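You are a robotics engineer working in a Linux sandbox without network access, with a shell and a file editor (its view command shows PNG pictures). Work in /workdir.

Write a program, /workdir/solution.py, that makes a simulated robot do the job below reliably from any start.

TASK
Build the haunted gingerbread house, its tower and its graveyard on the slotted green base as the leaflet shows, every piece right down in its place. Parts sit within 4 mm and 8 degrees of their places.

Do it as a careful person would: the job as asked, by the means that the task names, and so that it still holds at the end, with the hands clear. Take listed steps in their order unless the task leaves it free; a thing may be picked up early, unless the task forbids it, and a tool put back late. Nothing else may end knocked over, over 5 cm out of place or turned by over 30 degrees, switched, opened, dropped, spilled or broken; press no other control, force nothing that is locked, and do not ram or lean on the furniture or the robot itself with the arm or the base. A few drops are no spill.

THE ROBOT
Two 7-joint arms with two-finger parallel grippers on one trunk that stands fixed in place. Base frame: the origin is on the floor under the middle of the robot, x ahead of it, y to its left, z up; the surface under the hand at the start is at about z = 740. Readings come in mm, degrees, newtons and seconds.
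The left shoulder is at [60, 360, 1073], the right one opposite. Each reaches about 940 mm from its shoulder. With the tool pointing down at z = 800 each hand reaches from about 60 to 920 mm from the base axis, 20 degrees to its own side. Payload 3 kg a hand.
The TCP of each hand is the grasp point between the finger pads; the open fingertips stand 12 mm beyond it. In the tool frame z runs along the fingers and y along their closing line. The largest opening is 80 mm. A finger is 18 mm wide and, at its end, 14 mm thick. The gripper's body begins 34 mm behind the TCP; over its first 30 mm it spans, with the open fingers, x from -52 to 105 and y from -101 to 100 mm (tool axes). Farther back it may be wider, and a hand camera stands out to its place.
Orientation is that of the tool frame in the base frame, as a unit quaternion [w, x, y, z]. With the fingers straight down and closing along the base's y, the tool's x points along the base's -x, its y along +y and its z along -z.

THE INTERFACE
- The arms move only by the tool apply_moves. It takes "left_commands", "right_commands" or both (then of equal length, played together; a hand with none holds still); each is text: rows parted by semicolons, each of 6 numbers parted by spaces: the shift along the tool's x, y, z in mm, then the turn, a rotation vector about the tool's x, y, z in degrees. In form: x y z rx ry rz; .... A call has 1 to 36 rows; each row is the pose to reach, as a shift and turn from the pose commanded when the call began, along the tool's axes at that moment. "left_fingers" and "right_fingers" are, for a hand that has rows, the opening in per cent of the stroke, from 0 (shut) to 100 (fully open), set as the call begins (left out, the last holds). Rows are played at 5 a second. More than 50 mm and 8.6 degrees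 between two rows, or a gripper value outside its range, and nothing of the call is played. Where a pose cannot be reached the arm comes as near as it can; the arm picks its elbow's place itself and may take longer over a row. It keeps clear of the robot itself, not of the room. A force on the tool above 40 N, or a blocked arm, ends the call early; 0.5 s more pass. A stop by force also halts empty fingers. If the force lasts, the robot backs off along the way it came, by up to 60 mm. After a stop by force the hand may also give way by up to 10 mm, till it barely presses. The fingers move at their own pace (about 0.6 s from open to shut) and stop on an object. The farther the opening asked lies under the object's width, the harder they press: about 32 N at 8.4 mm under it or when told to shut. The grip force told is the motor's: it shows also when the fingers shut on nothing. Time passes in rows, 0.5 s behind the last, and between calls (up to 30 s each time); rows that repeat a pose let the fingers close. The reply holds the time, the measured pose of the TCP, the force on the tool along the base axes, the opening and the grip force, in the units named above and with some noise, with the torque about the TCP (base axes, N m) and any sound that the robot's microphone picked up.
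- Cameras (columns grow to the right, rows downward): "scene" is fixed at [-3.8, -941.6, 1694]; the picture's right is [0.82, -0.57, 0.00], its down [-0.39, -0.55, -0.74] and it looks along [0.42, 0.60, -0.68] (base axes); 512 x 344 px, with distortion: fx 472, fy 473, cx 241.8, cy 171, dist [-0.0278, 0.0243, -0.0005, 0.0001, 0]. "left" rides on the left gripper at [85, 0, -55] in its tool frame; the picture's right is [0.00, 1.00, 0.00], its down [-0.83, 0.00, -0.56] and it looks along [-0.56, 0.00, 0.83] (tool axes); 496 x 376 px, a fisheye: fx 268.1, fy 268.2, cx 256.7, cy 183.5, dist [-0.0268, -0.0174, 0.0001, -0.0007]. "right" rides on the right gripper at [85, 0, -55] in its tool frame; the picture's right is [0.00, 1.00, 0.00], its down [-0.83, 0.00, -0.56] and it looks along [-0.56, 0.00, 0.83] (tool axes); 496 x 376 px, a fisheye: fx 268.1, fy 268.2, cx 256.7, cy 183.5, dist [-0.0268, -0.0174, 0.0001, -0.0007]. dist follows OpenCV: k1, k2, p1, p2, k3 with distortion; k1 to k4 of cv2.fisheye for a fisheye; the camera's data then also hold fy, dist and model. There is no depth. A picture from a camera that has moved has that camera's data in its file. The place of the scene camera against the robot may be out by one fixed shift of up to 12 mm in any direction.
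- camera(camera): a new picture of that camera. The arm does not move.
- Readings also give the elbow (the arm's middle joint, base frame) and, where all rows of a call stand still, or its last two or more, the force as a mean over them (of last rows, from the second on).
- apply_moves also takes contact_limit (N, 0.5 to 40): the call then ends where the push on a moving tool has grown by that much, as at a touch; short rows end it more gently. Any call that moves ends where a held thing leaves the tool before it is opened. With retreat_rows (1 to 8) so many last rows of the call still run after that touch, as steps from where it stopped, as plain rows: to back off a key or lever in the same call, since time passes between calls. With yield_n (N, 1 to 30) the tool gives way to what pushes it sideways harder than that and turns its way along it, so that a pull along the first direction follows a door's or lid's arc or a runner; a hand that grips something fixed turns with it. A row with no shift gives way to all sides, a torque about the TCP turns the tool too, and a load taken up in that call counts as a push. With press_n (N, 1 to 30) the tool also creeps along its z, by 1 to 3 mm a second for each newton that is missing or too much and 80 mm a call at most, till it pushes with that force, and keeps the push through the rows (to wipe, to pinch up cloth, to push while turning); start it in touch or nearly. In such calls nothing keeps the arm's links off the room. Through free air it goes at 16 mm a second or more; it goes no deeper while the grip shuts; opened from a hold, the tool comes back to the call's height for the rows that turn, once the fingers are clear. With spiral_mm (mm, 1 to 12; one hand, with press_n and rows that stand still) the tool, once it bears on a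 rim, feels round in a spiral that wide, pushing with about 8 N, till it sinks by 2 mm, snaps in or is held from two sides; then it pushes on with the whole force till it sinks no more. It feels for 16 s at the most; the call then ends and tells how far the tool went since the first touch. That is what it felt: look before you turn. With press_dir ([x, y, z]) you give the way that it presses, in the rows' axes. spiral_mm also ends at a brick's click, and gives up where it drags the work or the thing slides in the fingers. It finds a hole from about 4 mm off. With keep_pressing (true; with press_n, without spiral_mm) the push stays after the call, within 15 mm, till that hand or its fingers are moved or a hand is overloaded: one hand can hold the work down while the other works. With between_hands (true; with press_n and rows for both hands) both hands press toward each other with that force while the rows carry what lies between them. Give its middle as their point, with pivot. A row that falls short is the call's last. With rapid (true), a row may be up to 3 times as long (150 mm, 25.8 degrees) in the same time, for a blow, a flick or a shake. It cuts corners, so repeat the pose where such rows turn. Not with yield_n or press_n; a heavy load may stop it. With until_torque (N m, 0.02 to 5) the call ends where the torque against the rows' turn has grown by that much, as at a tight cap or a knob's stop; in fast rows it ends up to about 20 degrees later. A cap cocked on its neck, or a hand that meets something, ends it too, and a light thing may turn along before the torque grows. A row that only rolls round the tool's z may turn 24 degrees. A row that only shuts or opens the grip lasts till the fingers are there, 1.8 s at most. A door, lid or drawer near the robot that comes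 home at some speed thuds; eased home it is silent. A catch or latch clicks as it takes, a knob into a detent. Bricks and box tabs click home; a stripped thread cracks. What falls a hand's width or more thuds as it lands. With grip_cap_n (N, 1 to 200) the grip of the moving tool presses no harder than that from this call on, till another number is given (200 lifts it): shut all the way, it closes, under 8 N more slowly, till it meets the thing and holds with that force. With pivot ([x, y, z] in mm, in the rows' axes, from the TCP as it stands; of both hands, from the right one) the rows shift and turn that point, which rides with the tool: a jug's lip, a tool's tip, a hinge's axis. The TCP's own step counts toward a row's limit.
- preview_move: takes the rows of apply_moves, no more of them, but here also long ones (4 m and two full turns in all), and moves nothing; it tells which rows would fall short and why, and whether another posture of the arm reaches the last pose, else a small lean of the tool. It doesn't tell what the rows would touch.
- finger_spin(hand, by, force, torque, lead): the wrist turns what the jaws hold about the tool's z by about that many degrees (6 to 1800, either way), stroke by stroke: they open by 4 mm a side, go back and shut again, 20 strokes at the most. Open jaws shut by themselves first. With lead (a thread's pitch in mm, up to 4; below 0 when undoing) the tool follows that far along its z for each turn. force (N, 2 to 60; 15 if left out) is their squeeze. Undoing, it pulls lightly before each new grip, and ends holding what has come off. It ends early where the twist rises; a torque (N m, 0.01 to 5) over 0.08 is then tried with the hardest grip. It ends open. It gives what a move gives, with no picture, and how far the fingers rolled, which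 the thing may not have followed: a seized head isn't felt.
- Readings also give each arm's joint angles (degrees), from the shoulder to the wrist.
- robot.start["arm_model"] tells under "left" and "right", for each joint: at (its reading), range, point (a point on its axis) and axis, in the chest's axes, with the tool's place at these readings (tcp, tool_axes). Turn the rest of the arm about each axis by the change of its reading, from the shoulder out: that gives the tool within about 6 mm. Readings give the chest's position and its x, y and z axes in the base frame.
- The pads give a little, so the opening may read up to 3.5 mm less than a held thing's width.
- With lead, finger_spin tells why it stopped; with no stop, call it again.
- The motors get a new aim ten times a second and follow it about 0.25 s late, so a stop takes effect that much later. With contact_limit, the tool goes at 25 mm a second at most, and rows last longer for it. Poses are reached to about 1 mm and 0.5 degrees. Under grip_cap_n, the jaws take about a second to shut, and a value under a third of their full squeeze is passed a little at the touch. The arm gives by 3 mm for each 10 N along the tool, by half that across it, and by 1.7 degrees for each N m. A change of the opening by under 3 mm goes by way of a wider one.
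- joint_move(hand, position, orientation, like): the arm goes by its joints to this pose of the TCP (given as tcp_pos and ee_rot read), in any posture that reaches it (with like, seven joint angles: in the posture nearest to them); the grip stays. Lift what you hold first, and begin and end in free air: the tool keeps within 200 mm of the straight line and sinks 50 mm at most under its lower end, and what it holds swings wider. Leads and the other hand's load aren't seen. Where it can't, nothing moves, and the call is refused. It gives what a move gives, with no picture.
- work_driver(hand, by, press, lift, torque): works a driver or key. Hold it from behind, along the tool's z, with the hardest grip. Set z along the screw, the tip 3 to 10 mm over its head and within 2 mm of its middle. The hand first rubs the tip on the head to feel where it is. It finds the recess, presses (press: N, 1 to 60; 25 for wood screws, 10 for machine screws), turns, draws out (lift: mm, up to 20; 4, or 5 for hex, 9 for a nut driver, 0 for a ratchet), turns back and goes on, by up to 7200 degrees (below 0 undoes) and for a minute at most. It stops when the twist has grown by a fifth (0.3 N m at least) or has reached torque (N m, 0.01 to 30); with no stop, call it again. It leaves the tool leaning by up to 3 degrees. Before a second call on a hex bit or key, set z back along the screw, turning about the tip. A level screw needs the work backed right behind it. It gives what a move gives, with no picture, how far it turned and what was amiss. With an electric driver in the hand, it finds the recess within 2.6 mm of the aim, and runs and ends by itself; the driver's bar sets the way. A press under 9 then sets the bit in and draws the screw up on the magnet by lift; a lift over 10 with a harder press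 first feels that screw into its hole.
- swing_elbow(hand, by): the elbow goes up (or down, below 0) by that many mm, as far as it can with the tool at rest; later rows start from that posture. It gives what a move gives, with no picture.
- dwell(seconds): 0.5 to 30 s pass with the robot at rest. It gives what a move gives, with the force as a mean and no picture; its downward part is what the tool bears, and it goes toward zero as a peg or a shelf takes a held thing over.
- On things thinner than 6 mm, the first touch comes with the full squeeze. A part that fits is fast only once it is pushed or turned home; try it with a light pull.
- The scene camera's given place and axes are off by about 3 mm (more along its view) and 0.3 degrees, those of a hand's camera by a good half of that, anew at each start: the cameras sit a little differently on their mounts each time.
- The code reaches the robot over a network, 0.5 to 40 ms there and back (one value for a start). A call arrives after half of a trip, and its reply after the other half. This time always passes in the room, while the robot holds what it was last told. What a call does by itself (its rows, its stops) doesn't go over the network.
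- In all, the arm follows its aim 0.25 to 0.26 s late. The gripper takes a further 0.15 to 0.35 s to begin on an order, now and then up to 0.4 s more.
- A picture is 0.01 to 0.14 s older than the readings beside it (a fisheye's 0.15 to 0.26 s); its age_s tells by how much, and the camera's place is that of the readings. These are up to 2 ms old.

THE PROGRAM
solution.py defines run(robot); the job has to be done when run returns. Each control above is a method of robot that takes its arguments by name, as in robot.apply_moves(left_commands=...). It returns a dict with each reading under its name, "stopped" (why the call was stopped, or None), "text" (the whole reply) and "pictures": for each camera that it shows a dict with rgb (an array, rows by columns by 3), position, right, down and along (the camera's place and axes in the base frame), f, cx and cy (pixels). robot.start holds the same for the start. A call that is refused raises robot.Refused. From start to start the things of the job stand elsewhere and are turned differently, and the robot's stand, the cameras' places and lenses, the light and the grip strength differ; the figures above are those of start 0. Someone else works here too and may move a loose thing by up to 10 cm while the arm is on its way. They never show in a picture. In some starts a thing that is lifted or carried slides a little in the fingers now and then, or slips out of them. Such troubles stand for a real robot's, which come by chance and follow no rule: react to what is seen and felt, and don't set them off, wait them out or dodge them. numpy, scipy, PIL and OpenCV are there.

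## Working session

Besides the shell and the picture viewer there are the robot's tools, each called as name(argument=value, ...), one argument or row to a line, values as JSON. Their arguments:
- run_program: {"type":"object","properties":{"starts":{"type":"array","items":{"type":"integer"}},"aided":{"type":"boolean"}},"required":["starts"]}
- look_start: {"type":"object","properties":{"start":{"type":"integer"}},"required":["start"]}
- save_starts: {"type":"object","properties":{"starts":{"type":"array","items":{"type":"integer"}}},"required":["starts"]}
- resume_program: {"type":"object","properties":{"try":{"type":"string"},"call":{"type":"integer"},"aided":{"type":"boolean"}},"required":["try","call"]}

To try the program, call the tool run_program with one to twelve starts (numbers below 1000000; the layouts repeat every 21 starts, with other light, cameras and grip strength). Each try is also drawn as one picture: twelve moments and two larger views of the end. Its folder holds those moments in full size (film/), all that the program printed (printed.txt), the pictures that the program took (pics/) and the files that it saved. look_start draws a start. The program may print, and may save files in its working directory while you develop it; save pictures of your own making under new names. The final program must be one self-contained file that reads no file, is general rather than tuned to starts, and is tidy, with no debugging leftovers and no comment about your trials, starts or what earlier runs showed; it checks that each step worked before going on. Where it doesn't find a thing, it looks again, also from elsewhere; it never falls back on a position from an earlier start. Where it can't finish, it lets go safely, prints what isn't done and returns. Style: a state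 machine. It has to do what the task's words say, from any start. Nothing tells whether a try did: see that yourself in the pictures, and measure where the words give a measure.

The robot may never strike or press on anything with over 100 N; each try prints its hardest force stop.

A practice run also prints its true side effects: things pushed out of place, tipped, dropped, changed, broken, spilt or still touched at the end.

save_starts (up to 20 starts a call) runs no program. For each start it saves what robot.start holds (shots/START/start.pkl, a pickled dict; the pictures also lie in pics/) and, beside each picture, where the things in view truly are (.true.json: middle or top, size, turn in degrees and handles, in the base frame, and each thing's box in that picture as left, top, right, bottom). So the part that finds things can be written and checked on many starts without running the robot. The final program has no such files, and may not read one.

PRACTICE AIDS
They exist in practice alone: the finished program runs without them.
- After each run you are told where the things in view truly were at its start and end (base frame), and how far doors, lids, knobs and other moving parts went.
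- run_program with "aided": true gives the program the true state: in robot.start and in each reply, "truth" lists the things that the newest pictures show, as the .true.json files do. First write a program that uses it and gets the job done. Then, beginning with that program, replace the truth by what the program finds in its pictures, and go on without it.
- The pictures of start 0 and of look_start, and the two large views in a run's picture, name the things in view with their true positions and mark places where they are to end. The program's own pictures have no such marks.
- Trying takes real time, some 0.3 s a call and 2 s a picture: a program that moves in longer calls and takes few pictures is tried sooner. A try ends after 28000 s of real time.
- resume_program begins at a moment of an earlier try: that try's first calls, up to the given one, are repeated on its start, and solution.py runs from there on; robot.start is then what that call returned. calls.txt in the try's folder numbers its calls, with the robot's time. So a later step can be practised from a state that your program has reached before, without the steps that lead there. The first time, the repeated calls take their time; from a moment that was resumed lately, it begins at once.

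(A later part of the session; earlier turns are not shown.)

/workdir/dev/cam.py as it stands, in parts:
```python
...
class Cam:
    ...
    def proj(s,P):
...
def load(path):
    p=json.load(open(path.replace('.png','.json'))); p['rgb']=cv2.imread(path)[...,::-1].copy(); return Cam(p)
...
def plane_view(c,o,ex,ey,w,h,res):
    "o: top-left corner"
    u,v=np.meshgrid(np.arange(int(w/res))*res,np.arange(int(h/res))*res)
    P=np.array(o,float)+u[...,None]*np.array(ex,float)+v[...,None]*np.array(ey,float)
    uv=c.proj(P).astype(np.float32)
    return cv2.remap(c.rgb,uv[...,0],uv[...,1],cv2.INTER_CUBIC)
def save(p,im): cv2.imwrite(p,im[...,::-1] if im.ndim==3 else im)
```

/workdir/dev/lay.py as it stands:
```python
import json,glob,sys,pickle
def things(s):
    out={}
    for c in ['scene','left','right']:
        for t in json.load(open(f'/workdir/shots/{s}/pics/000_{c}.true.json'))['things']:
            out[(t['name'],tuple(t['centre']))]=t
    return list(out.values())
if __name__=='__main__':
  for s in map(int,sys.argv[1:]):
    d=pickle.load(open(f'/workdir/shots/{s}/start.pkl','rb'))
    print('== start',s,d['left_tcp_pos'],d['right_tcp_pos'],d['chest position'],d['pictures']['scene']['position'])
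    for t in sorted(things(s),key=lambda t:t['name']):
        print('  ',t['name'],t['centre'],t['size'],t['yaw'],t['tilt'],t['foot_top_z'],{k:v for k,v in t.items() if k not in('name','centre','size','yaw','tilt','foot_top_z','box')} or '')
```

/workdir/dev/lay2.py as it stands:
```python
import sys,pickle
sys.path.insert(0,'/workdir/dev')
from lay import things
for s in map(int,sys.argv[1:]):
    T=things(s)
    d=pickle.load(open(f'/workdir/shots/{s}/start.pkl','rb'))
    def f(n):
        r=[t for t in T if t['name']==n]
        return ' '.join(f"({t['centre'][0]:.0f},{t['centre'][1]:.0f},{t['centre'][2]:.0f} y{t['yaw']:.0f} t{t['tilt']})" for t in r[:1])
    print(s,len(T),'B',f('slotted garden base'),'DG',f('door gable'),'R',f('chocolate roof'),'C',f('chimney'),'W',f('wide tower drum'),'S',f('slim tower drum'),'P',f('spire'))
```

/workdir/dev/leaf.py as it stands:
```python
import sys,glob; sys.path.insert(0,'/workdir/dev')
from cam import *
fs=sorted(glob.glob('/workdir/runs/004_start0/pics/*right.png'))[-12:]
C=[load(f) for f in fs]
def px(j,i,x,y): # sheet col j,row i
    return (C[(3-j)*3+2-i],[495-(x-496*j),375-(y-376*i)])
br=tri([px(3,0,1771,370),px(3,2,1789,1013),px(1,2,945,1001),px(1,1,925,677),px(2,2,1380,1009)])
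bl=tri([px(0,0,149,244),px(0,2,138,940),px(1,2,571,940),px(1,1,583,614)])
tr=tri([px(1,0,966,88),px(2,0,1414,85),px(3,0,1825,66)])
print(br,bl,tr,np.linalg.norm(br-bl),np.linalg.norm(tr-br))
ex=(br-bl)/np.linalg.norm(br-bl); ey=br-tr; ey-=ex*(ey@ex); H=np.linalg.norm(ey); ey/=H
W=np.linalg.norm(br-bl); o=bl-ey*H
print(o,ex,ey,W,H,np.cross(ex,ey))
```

View /workdir/runs/004_start0/film.png

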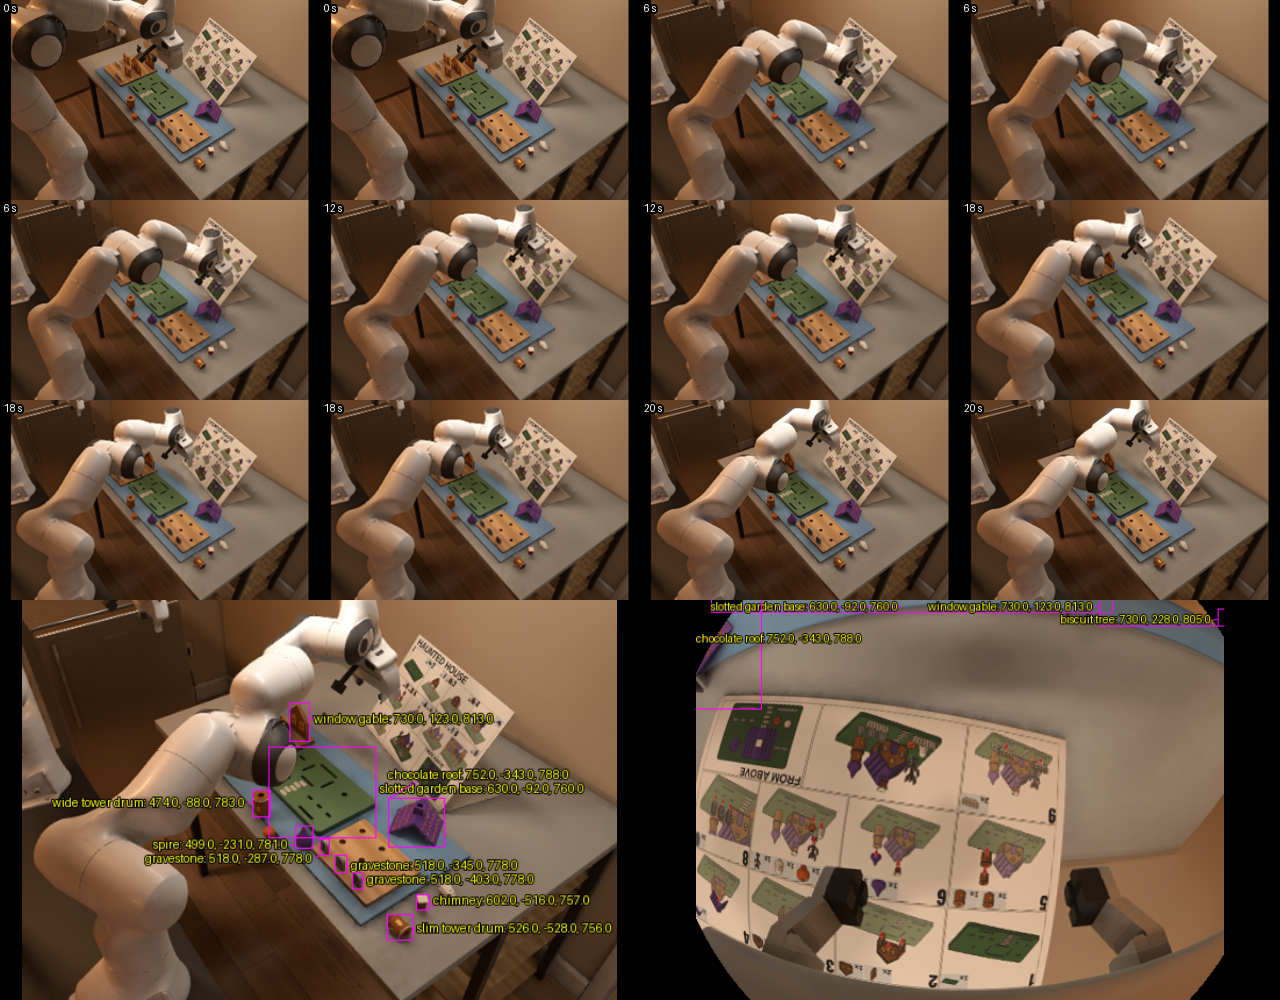

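```bash
cd /workdir && cat > dev/mv.py <<'E'
import numpy as np
from scipy.spatial.transform import Rotation as Rot
def q2R(q): return Rot.from_quat([q[1],q[2],q[3],q[0]]).as_matrix()
def R2q(R):
    q=Rot.from_matrix(R).as_quat(); return [q[3],q[0],q[1],q[2]]
DOWN=np.diag([-1.,1.,-1.])
def Rz(a): return Rot.from_euler('z',a,degrees=True).as_matrix()
def Ry(a): return Rot.from_euler('y',a,degrees=True).as_matrix()
def Rx(a): return Rot.from_euler('x',a,degrees=True).as_matrix()
CAMP=np.array([85.,0,-55])
class Mv:
    def __init__(s,robot):
        s.r=robot; s.last=robot.start; s.cmd={h:s.pose(h) for h in('left','right')}
    def pose(s,h): return np.array(s.last[h+'_tcp_pos']),q2R(s.last[h+'_ee_rot'])
    def go(s,h,p,R,step=45,astep=8,hold=0,**kw):
        p=np.array(p,float)
        for _ in range(5):
            p0,R0=s.cmd[h]
            d=R0.T@(p-p0); w=Rot.from_matrix(R0.T@R).as_rotvec(degrees=True)
            n=max(1,int(np.ceil(np.linalg.norm(d)/step)),int(np.ceil(np.linalg.norm(w)/astep)))
            rows=[np.r_[d,w]*(i+1)/n for i in range(min(n,36-hold))]
            rows+=[rows[-1]]*hold
            s.last=s.r.apply_moves(**{h+'_commands':'; '.join(' '.join(f'{v:.3f}' for v in r) for r in rows)},**kw)
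            s.cmd[h]=(p0+R0@rows[-1][:3],R0@Rot.from_rotvec(rows[-1][3:],degrees=True).as_matrix())
            if n<=36-hold or s.last['stopped']: break
        p1,R1=s.pose(h)
        if s.last['stopped'] or np.linalg.norm(p1-p)>6: s.cmd[h]=(p1,R1)
        print('go',h,np.round(p,1),'err',np.round(p1-p,1),np.round(Rot.from_matrix(R1@R.T).as_rotvec(degrees=True),2),s.last['stopped'],np.round(s.last[h+'_joint angles']),s.last[h+'_contact_force'],s.last[h+'_finger_gap'],s.last[h+'_gripper_force'])
        return s.last
    def look(s,h,cp,R):
        s.go(h,np.array(cp,float)-R@CAMP,R,hold=2)
        return s.r.camera(camera=h)
E
cat > dev/e1.py <<'E'
def run(robot):
    m=Mv(robot)
    o=np.array([1076.8,38.5,1006.5]);ex=np.array([-0.224,-0.9746,-0.0016]);ey=np.array([-0.4647,0.1082,-0.8788]); n=-np.cross(ex,ey)
    m.go('left',[450,400,1080],DOWN)
    R=Rz(-13)@Ry(-20)@DOWN
    m.look('right',[650,-260,1080],R)
    for v in (245,165,75):
        for u in (360,260):
            m.look('right',o+ex*u+ey*(v-12)+n*122,R)
    m.go('right',[450,-400,1080],DOWN)
    m.look('left',[650,100,1080],R)
    for v in (245,165,75):
        for u in (60,160):
            m.look('left',o+ex*u+ey*(v-12)+n*122,R)
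    m.look('left',[650,100,1080],R)
E
cat dev/mv.py dev/e1.py > solution.py
```

```text
(no output)
```

run_program(
  starts=[0],
  aided=true,
)

```text
start 0: the program ran to its end; ended at 28 s after 32 calls; force stops 0; side effects: none; picture: runs/005_start0/film.png
truly, at the start (base frame, mm): slotted garden base middle [630.0, -92.0, 760.0], turned -90.0 degrees; door gable middle [640.0, 123.0, 813.0], turned -90.0 degrees; window gable middle [730.0, 123.0, 813.0], turned -90.0 degrees; side wall middle [585.0, 123.0, 789.0], turned -90.0 degrees; side wall middle [640.0, 228.0, 789.0], turned -90.0 degrees; biscuit tree middle [730.0, 228.0, 805.0], turned -90.0 degrees; fence middle [530.0, 123.0, 775.0], turned -90.0 degrees; fence middle [585.0, 228.0, 775.0], turned -90.0 degrees; gravestone middle [518.0, -287.0, 778.0], turned -90.0 degrees; gravestone middle [518.0, -345.0, 778.0], turned -90.0 degrees; gravestone middle [518.0, -403.0, 778.0], turned -90.0 degrees; chocolate roof middle [752.0, -343.0, 788.0], turned -58.0 degrees; chimney middle [602.0, -516.0, 757.0], turned -123.0 degrees; wide tower drum middle [474.0, -88.0, 783.0], turned -145.0 degrees; slim tower drum middle [526.0, -528.0, 756.0], turned -1.0 degrees; spire middle [499.0, -231.0, 781.0], turned 82.0 degrees
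truly, at the end (base frame, mm): slotted garden base middle [630.0, -92.0, 760.0], turned -90.0 degrees; door gable middle [640.0, 123.0, 813.0], turned -90.0 degrees; window gable middle [730.0, 123.0, 813.0], turned -90.0 degrees; side wall middle [585.0, 123.0, 789.0], turned -90.0 degrees; side wall middle [640.0, 228.0, 789.0], turned -90.0 degrees; biscuit tree middle [730.0, 228.0, 805.0], turned -90.0 degrees; fence middle [530.0, 123.0, 775.0], turned -90.0 degrees; fence middle [585.0, 228.0, 775.0], turned -90.0 degrees; gravestone middle [518.0, -287.0, 778.0], turned -90.0 degrees; gravestone middle [518.0, -345.0, 778.0], turned -90.0 degrees; gravestone middle [518.0, -403.0, 778.0], turned -90.0 degrees; chocolate roof middle [752.0, -343.0, 788.0], turned -58.0 degrees; chimney middle [602.0, -516.0, 757.0], turned -123.0 degrees; wide tower drum middle [474.0, -88.0, 783.0], turned -145.0 degrees; slim tower drum middle [526.0, -528.0, 756.0], turned -1.0 degrees; spire middle [499.0, -231.0, 781.0], turned 82.0 degrees
go left [ 450.  400. 1080.] err [ 0.5 -0.8 -0.3] [0. 0. 0.] None [  5. -28. -10. 145.  -5.  63.  -1.] [-0.2, -1.0, 0.3] 80.0 0.1
go right [ 746.2 -282.2 1057.4] err [-0.9 -2.1 -0.7] [-0.04 -0.06 -0.07] None [  4.  16.   3. 105. -12.  41.  28.] [-0.9, 1.3, -0.7] 79.7 0.0
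go right [ 879.5 -285.4  836.8] err [-3.3  0.6  0.4] [-0.04 -0.06 -0.07] None [  5.  58.   1.  68. -13.  35.  28.] [0.3, 0.3, 0.4] 79.7 0.2
go right [ 901.9 -188.   836.9] err [-1.6  0.6 -0.3] [-0.04 -0.06 -0.07] None [ 13.  73.   0.  41. -12.  48.  32.] [0.1, -0.6, 1.0] 79.7 0.1
go right [ 916.7 -294.1  907.1] err [-0.6 -0.4  0.8] [-0.04 -0.06 -0.07] None [  5.  64.   2.  47. -10.  50.  23.] [0.1, 0.2, -0.8] 79.7 0.0
go right [ 939.1 -196.6  907.2] err [-15.2 -64.1   0.9] [-0.05 -0.17 -0.07] None [ 8. 75.  0. 27. -8. 59. 24.] [0.0, 0.3, -0.8] 79.7 0.0
go right [ 958.5 -303.8  986.2] err [-35.   42.  -75.1] [-0.04 -0.06 -0.07] None [ 8. 75.  0. 27. -8. 60. 24.] [0.4, 0.0, 0.0] 79.7 0.1
go right [ 980.9 -206.4  986.3] err [-57.2 -54.8 -74.9] [-0.04 -0.06 -0.07] None [ 8. 75.  0. 27. -8. 60. 24.] [-0.4, 0.5, 0.6] 79.7 0.0
go right [ 450. -400. 1080.] err [ 2.9 -4.1 -0.1] [ 0.23 -0.11  0.23] None [  1. -27.  -7. 145.  -4.  62.  -4.] [-0.5, -0.2, -0.6] 79.7 0.1
go left [ 746.2   77.8 1057.4] err [-0.2 -0.1 -3. ] [ 0.02 -0.04  0.3 ] None [20. 26.  3. 92. -7. 43. 14.] [-0.8, -0.8, -0.1] 80.0 0.1
go left [946.7   7.  837.2] err [-77.9  27.8  83. ] [ 0.02 -0.04  0.3 ] None [22. 74.  1. 26. -5. 59. 11.] [-0.8, 0.1, 0.3] 80.0 0.0
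go left [924.3 -90.5 837.1] err [-55.9 124.5  82.3] [-0.    0.05 -0.18] None [22. 77.  1. 23. -4. 61. 11.] [-1.0, 0.9, 0.0] 80.0 0.0
go left [983.9  -1.7 907.5] err [-115.6   35.7   11.7] [-0.    0.05 -0.18] None [22. 77.  1. 23. -4. 61. 11.] [0.4, 0.2, 0.5] 80.0 0.0
go left [961.5 -99.2 907.4] err [-92.7 132.7  11.9] [-0.02 -0.06 -0.18] None [22. 75.  1. 25. -4. 60. 11.] [-0.3, 0.4, 1.3] 80.0 0.0
go left [1025.7  -11.4  986.6] err [-156.8   45.   -67.4] [-0.02 -0.06 -0.18] None [22. 75.  1. 25. -4. 60. 11.] [-1.1, 1.0, 0.8] 80.0 0.0
go left [1003.3 -108.9  986.5] err [-134.4  142.5  -67.2] [-0.02 -0.06 -0.18] None [22. 75.  1. 25. -4. 60. 11.] [-0.1, -0.4, 0.5] 80.0 0.1
go left [ 746.2   77.8 1057.4] err [-0.2 -2.2  0.9] [ 0.12 -0.17  0.32] None [25. 25. -2. 91. -4. 44. 13.] [-0.2, -0.2, 0.6] 80.0 0.1
```

```bash
cd /workdir && cat >> dev/leaf.py <<'E'
fs+=sorted(glob.glob('/workdir/runs/005_start0/pics/0*[lr]*t.png'))
C=[load(f) for f in fs if '000_' not in f]
res=0.2
tiles=[]
def best(u0,v0,w,h,res):
    cen=o+ex*(u0+w/2)+ey*(v0+h/2)
    sc=[]
    for c in C:
        cs=[c.proj(o+ex*(u0+a*w)+ey*(v0+b*h)) for a in(0,1) for b in (0,1)]
        ok=all(20<q[0]<480 and 0<q[1]<262 for q in cs)
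        sc.append(abs(np.cross(cs[1]-cs[0],cs[2]-cs[0]))*(1 if ok else .01))
    c=C[int(np.argmax(sc))]
    return plane_view(c,o+ex*u0+ey*v0,ex,ey,w,h,res)
im=np.vstack([np.hstack([best(8+101*i,v,101,86,.21) for i in range(4)]) for v in (34,120,206)])
im=np.clip((im/255.)**.7*270,0,255).astype(np.uint8)
save('/workdir/dev/a.png',im)
E
python3 dev/leaf.py 2>/dev/null
```

```text
[ 843.19580118 -340.40044071  742.89123479] [937.73233876  70.91083683 743.56289129] [ 983.35510049 -367.87410141 1005.83799751] 422.0362248614812 299.23307177038834
[1076.76294067   38.52641908 1006.50163493] [-0.224001   -0.97458761 -0.00159147] [-0.464689    0.10824007 -0.87883344] 422.0362248614812 299.190644379306 [ 0.85667245 -0.19612004 -0.47712603]
```

View /workdir/dev/a.png

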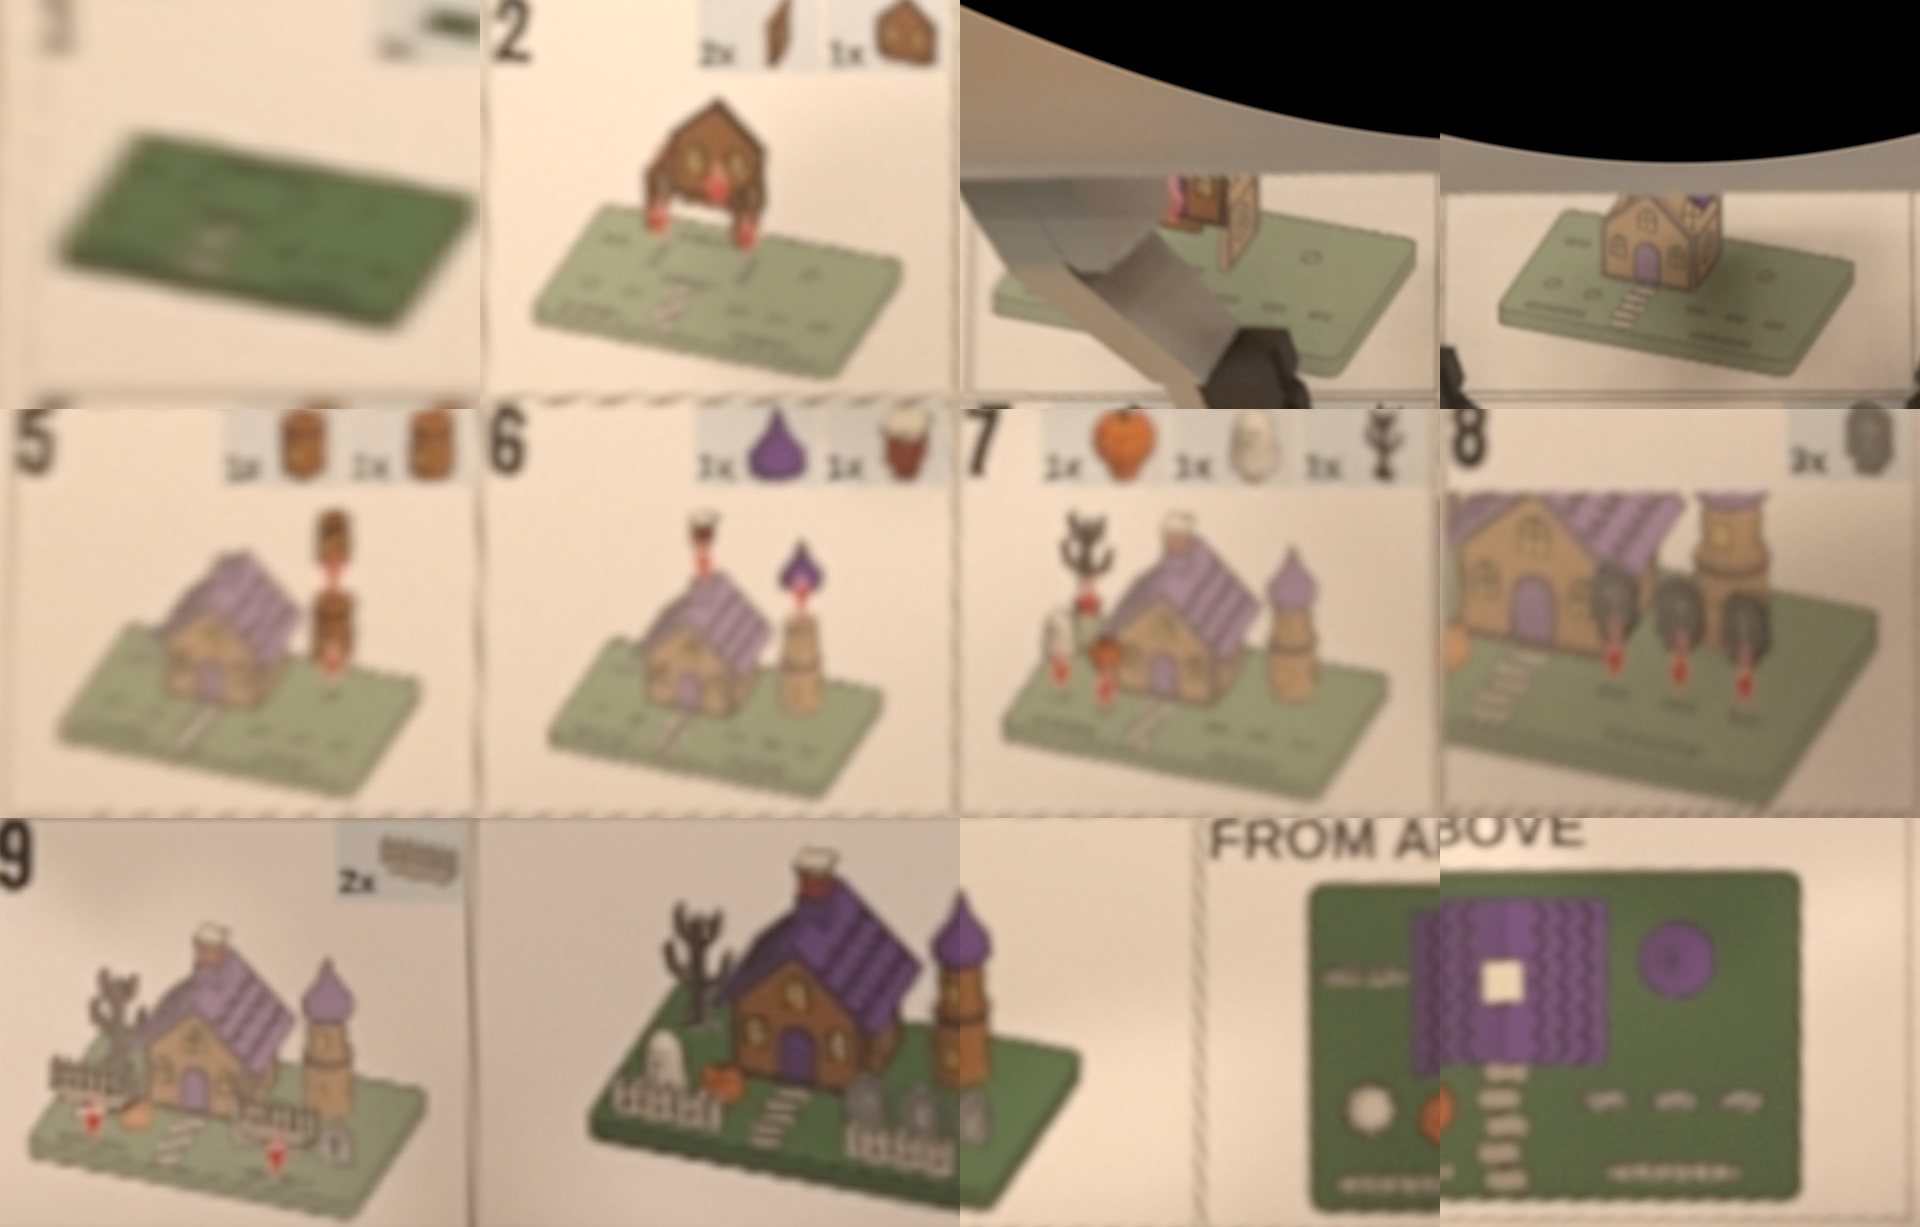

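```bash
cd /workdir
cat > dev/e1.py <<'E'
def aim(m,h,target,az,dist,tilt=0,off=-6):
    R=Rz(az)@Ry(-tilt)@DOWN
    d=R@Ry(-34-off)@np.array([0,0,1.])
    cp=np.array(target,float)-d*dist
    return m.look(h,cp,R)
def run(robot):
    m=Mv(robot)
    m.go('left',[450,420,1080],DOWN)
    B=np.array([630,-92,767.])
    aim(m,'right',B,0,300,-25,-6)
    for dy in(80,0,-80):
        aim(m,'right',B+[0,dy,0],0,170,-22,-8)
    aim(m,'right',B,60,220,0,-6)
    aim(m,'right',B,120,220,0,-6)
    aim(m,'right',B,0,260,0,-6)
    aim(m,'right',B,-60,220,0,-6)
    for t,azs,dist in (([752,-343,790],(-58,32,-13,77),170),([665,-517,752],(-60,0,90),115),([602,-516,757],(-33,57),115),([526,-528,756],(0,-45,90),115)):
        for az in azs:
            aim(m,'right',t,az,dist,10,-2)
        p,R=m.pose('right'); m.go('right',p+[0,0,80],R)
    m.go('right',[520,-350,950],DOWN)
    for t,azs,dist in (([518,-345,785],(0,),125),([499,-231,785],(0,60),125),([440,-160,755],(0,60),130),([474,-88,790],(0,35,90),130)):
        for az in azs:
            aim(m,'right',t,az,dist,15,-2)
        p,R=m.pose('right'); m.go('right',p+[0,0,80],R)
    m.go('right',[450,-420,1080],DOWN)
    for t,az,dist,tilt in (([620,175,790],0,300,-10),([530,123,780],0,150,15),([640,123,820],0,170,15),([730,175,820],0,190,15),([700,175,800],-60,210,10),([640,175,800],-100,210,10),([620,175,800],-150,220,0)):
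        aim(m,'left',t,az,dist,tilt,-4)
E
cat dev/mv.py dev/e1.py > solution.py
```

```text
(no output)
```

run_program(
  starts=[21],
  aided=true,
)

```text
start 21: the program ran to its end; ended at 103 s after 81 calls; force stops 0; side effects: none; picture: runs/006_start21/film.png
truly, at the start (base frame, mm): slotted garden base middle [630.0, -92.0, 760.0], turned -90.0 degrees; door gable middle [640.0, 123.0, 813.0], turned -90.0 degrees; window gable middle [730.0, 123.0, 813.0], turned -90.0 degrees; side wall middle [585.0, 123.0, 789.0], turned -90.0 degrees; side wall middle [640.0, 228.0, 789.0], turned -90.0 degrees; biscuit tree middle [730.0, 228.0, 805.0], turned -90.0 degrees; fence middle [530.0, 123.0, 775.0], turned -90.0 degrees; fence middle [585.0, 228.0, 775.0], turned -90.0 degrees; gravestone middle [518.0, -287.0, 778.0], turned -90.0 degrees; gravestone middle [518.0, -345.0, 778.0], turned -90.0 degrees; gravestone middle [518.0, -403.0, 778.0], turned -90.0 degrees; chocolate roof middle [752.0, -343.0, 788.0], turned -58.0 degrees; chimney middle [602.0, -516.0, 757.0], turned -123.0 degrees; wide tower drum middle [474.0, -88.0, 783.0], turned -145.0 degrees; slim tower drum middle [526.0, -528.0, 756.0], turned -1.0 degrees; spire middle [499.0, -231.0, 781.0], turned 82.0 degrees
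truly, at the end (base frame, mm): slotted garden base middle [630.0, -92.0, 760.0], turned -90.0 degrees; door gable middle [640.0, 123.0, 813.0], turned -90.0 degrees; window gable middle [730.0, 123.0, 813.0], turned -90.0 degrees; side wall middle [585.0, 123.0, 789.0], turned -90.0 degrees; side wall middle [640.0, 228.0, 789.0], turned -90.0 degrees; biscuit tree middle [730.0, 228.0, 805.0], turned -90.0 degrees; fence middle [530.0, 123.0, 775.0], turned -90.0 degrees; fence middle [585.0, 228.0, 775.0], turned -90.0 degrees; gravestone middle [518.0, -287.0, 778.0], turned -90.0 degrees; gravestone middle [518.0, -345.0, 778.0], turned -90.0 degrees; gravestone middle [518.0, -403.0, 778.0], turned -90.0 degrees; chocolate roof middle [752.0, -343.0, 788.0], turned -58.0 degrees; chimney middle [602.0, -516.0, 757.0], turned -123.0 degrees; wide tower drum middle [474.0, -88.0, 783.0], turned -145.0 degrees; slim tower drum middle [526.0, -528.0, 756.0], turned -1.0 degrees; spire middle [499.0, -231.0, 781.0], turned 82.0 degrees
.06 -0.1 ] None [-106.  -20.  134.  148.   57.    8.  -24.] [-0.4, -0.4, 0.3] 80.1 0.1
go right [ 501.5 -226.7  839.1] err [ 0.  -0.3 -0.5] [ 0.12 -0.07  0.16] None [-118.  -16.  140.  145.   64.   21.  -96.] [0.8, 0.0, 0.2] 80.1 0.1
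go right [ 501.5 -227.   918.6] err [-0.8 -0.6 -1. ] [-0.16  0.04 -0.01] None [-114.    4.  130.  151.   21.   22.  -63.] [-0.5, 2.0, -0.2] 80.1 0.0
go right [ 441.3 -160.   812.5] err [-0.4 -0.8  0.8] [ 0.2  -0.06  0.26] None [-101.  -21.  145.  151.   63.    2.  -16.] [-0.6, -0.4, 0.6] 80.1 0.2
go right [ 440.6 -158.9  812.5] err [-0.4 -0.8 -0.1] [ 0.12 -0.07  0.16] None [-103.  -19.  139.  148.   82.   18. -100.] [0.1, 0.0, -0.5] 80.1 0.0
go right [ 440.2 -159.7  892.4] err [-1.4 -1.4  0.8] [ 0.01  0.02 -0.16] None [-94.   6. 121. 159.  15.  12. -48.] [-0.4, -0.2, -0.3] 80.1 0.1
go right [475.3 -88.  847.5] err [-1.1  0.3 -0.1] [ 0.13 -0.06 -0.1 ] None [-80. -29. 124. 142.  51.  16.   1.] [0.2, 0.0, -0.1] 80.1 0.1
go right [475.  -87.3 847.5] err [-0.1 -0.   0.3] [-0.02 -0.08  0.11] None [-101.  -19.  142.  143.   53.   11.  -42.] [-0.5, -0.6, -1.0] 80.1 0.1
go right [474.  -86.7 847.5] err [ 0.3 -0.7  0.2] [-0.05 -0.18  0.14] None [-107.  -18.  142.  139.   56.   28. -103.] [0.6, -0.1, 0.5] 80.1 0.1
go right [474.3 -87.4 927.7] err [ 0.1  0.1 -2. ] [0. 0. 0.] None [-97.  -4. 129. 142.  31.  31. -83.] [-0.2, 1.2, -0.1] 80.1 0.0
go right [ 450. -420. 1080.] err [-0.5  0.9 -0.2] [-0.11 -0.11  0.11] None [-137.   40.  134.  144.  -30.   70.   16.] [-0.8, 0.6, -0.5] 80.1 0.2
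go left [ 591.6  175.  1003. ] err [-2.6  0.8 -0.3] [-0.02 -0.13 -0.23] None [ 11.  11.   8. 113.   2.  65.  18.] [0.2, -0.4, 0.1] 79.9 0.1
go left [520.3 123.  854.9] err [-0.1  1.7 -1.8] [ 0.13  0.07 -0.1 ] None [ 26.  15.  -1. 141. -30.  12.  54.] [-0.6, 1.0, -1.1] 79.9 0.0
go left [616.1 123.  909.1] err [-0.6  0.7 -1.9] [ 0.13  0.18 -0.1 ] None [ 18.  18.   5. 125. -18.  24.  38.] [0.4, 0.1, 0.8] 79.9 0.2
go left [692.  175.  923.2] err [-0.1  1.  -0.5] [ 0.13  0.07 -0.1 ] None [ 11.  24.   5. 114. -13.  29.  26.] [-0.1, -0.1, 0.3] 79.9 0.0
go left [679.1 211.1 921.5] err [ 0.5 -0.3 -0.3] [ 0.07 -0.24  0.05] None [-12.  25.  25. 113.  -4.  38. -46.] [0.3, -0.4, -0.5] 79.9 0.0
go left [647.2 216.1 921.5] err [ 0.3 -0.7 -0.2] [-0.03 -0.15 -0.08] None [-21.  24.  34. 115.  -5.  44. -86.] [0.0, 0.1, 0.0] 79.9 0.1
go left [641.7 187.5 935.5] err [ 0.4 -1.2 -0.5] [ 0.19  0.17 -0.2 ] None [ -20.   25.   39.  113.  -20.   50. -120.] [0.4, -0.2, -0.8] 79.9 0.1
```

```bash
cd /workdir && cat > dev/sheet.py <<'E'
import cv2,glob,sys,numpy as np
def sheet(fs,cols=4,out='/workdir/dev/a.png',scale=1,gamma=.75,flip=True,crop=None):
    ims=[]
    for f in fs:
        im=cv2.imread(f)
        if crop: im=im[crop[1]:crop[3],crop[0]:crop[2]]
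        if flip and 'scene' not in f: im=im[::-1,::-1]
        im=(255*(im/255.)**gamma).astype(np.uint8)
        im=cv2.resize(im,None,fx=scale,fy=scale,interpolation=cv2.INTER_CUBIC if scale>1 else cv2.INTER_AREA)
        if ims and im.shape!=ims[0].shape: im=cv2.resize(im,ims[0].shape[1::-1])
        cv2.putText(im,f.split('/')[-1][:-4],(4,14),0,.5,(0,255,255),1)
        ims.append(im)
    while len(ims)%cols: ims.append(np.zeros_like(ims[0]))
    cv2.imwrite(out,np.vstack([np.hstack(ims[i:i+cols]) for i in range(0,len(ims),cols)]))
if __name__=='__main__':
    fs=sorted(glob.glob(sys.argv[1]+'/pics/*.png')); fs=[f for f in fs if '000_' not in f]
    a,b=int(sys.argv[2]),int(sys.argv[3])
    print(len(fs)); sheet(fs[a:b],int(sys.argv[4]) if len(sys.argv)>4 else 4,scale=float(sys.argv[5]) if len(sys.argv)>5 else 1)
E
python3 dev/sheet.py runs/006_start21 0 12; cp dev/a.png dev/b.png;  python3 dev/sheet.py runs/006_start21 12 28; cp dev/a.png dev/c.png; python3 dev/sheet.py runs/006_start21 28 36
```

```text
35
35
35
```

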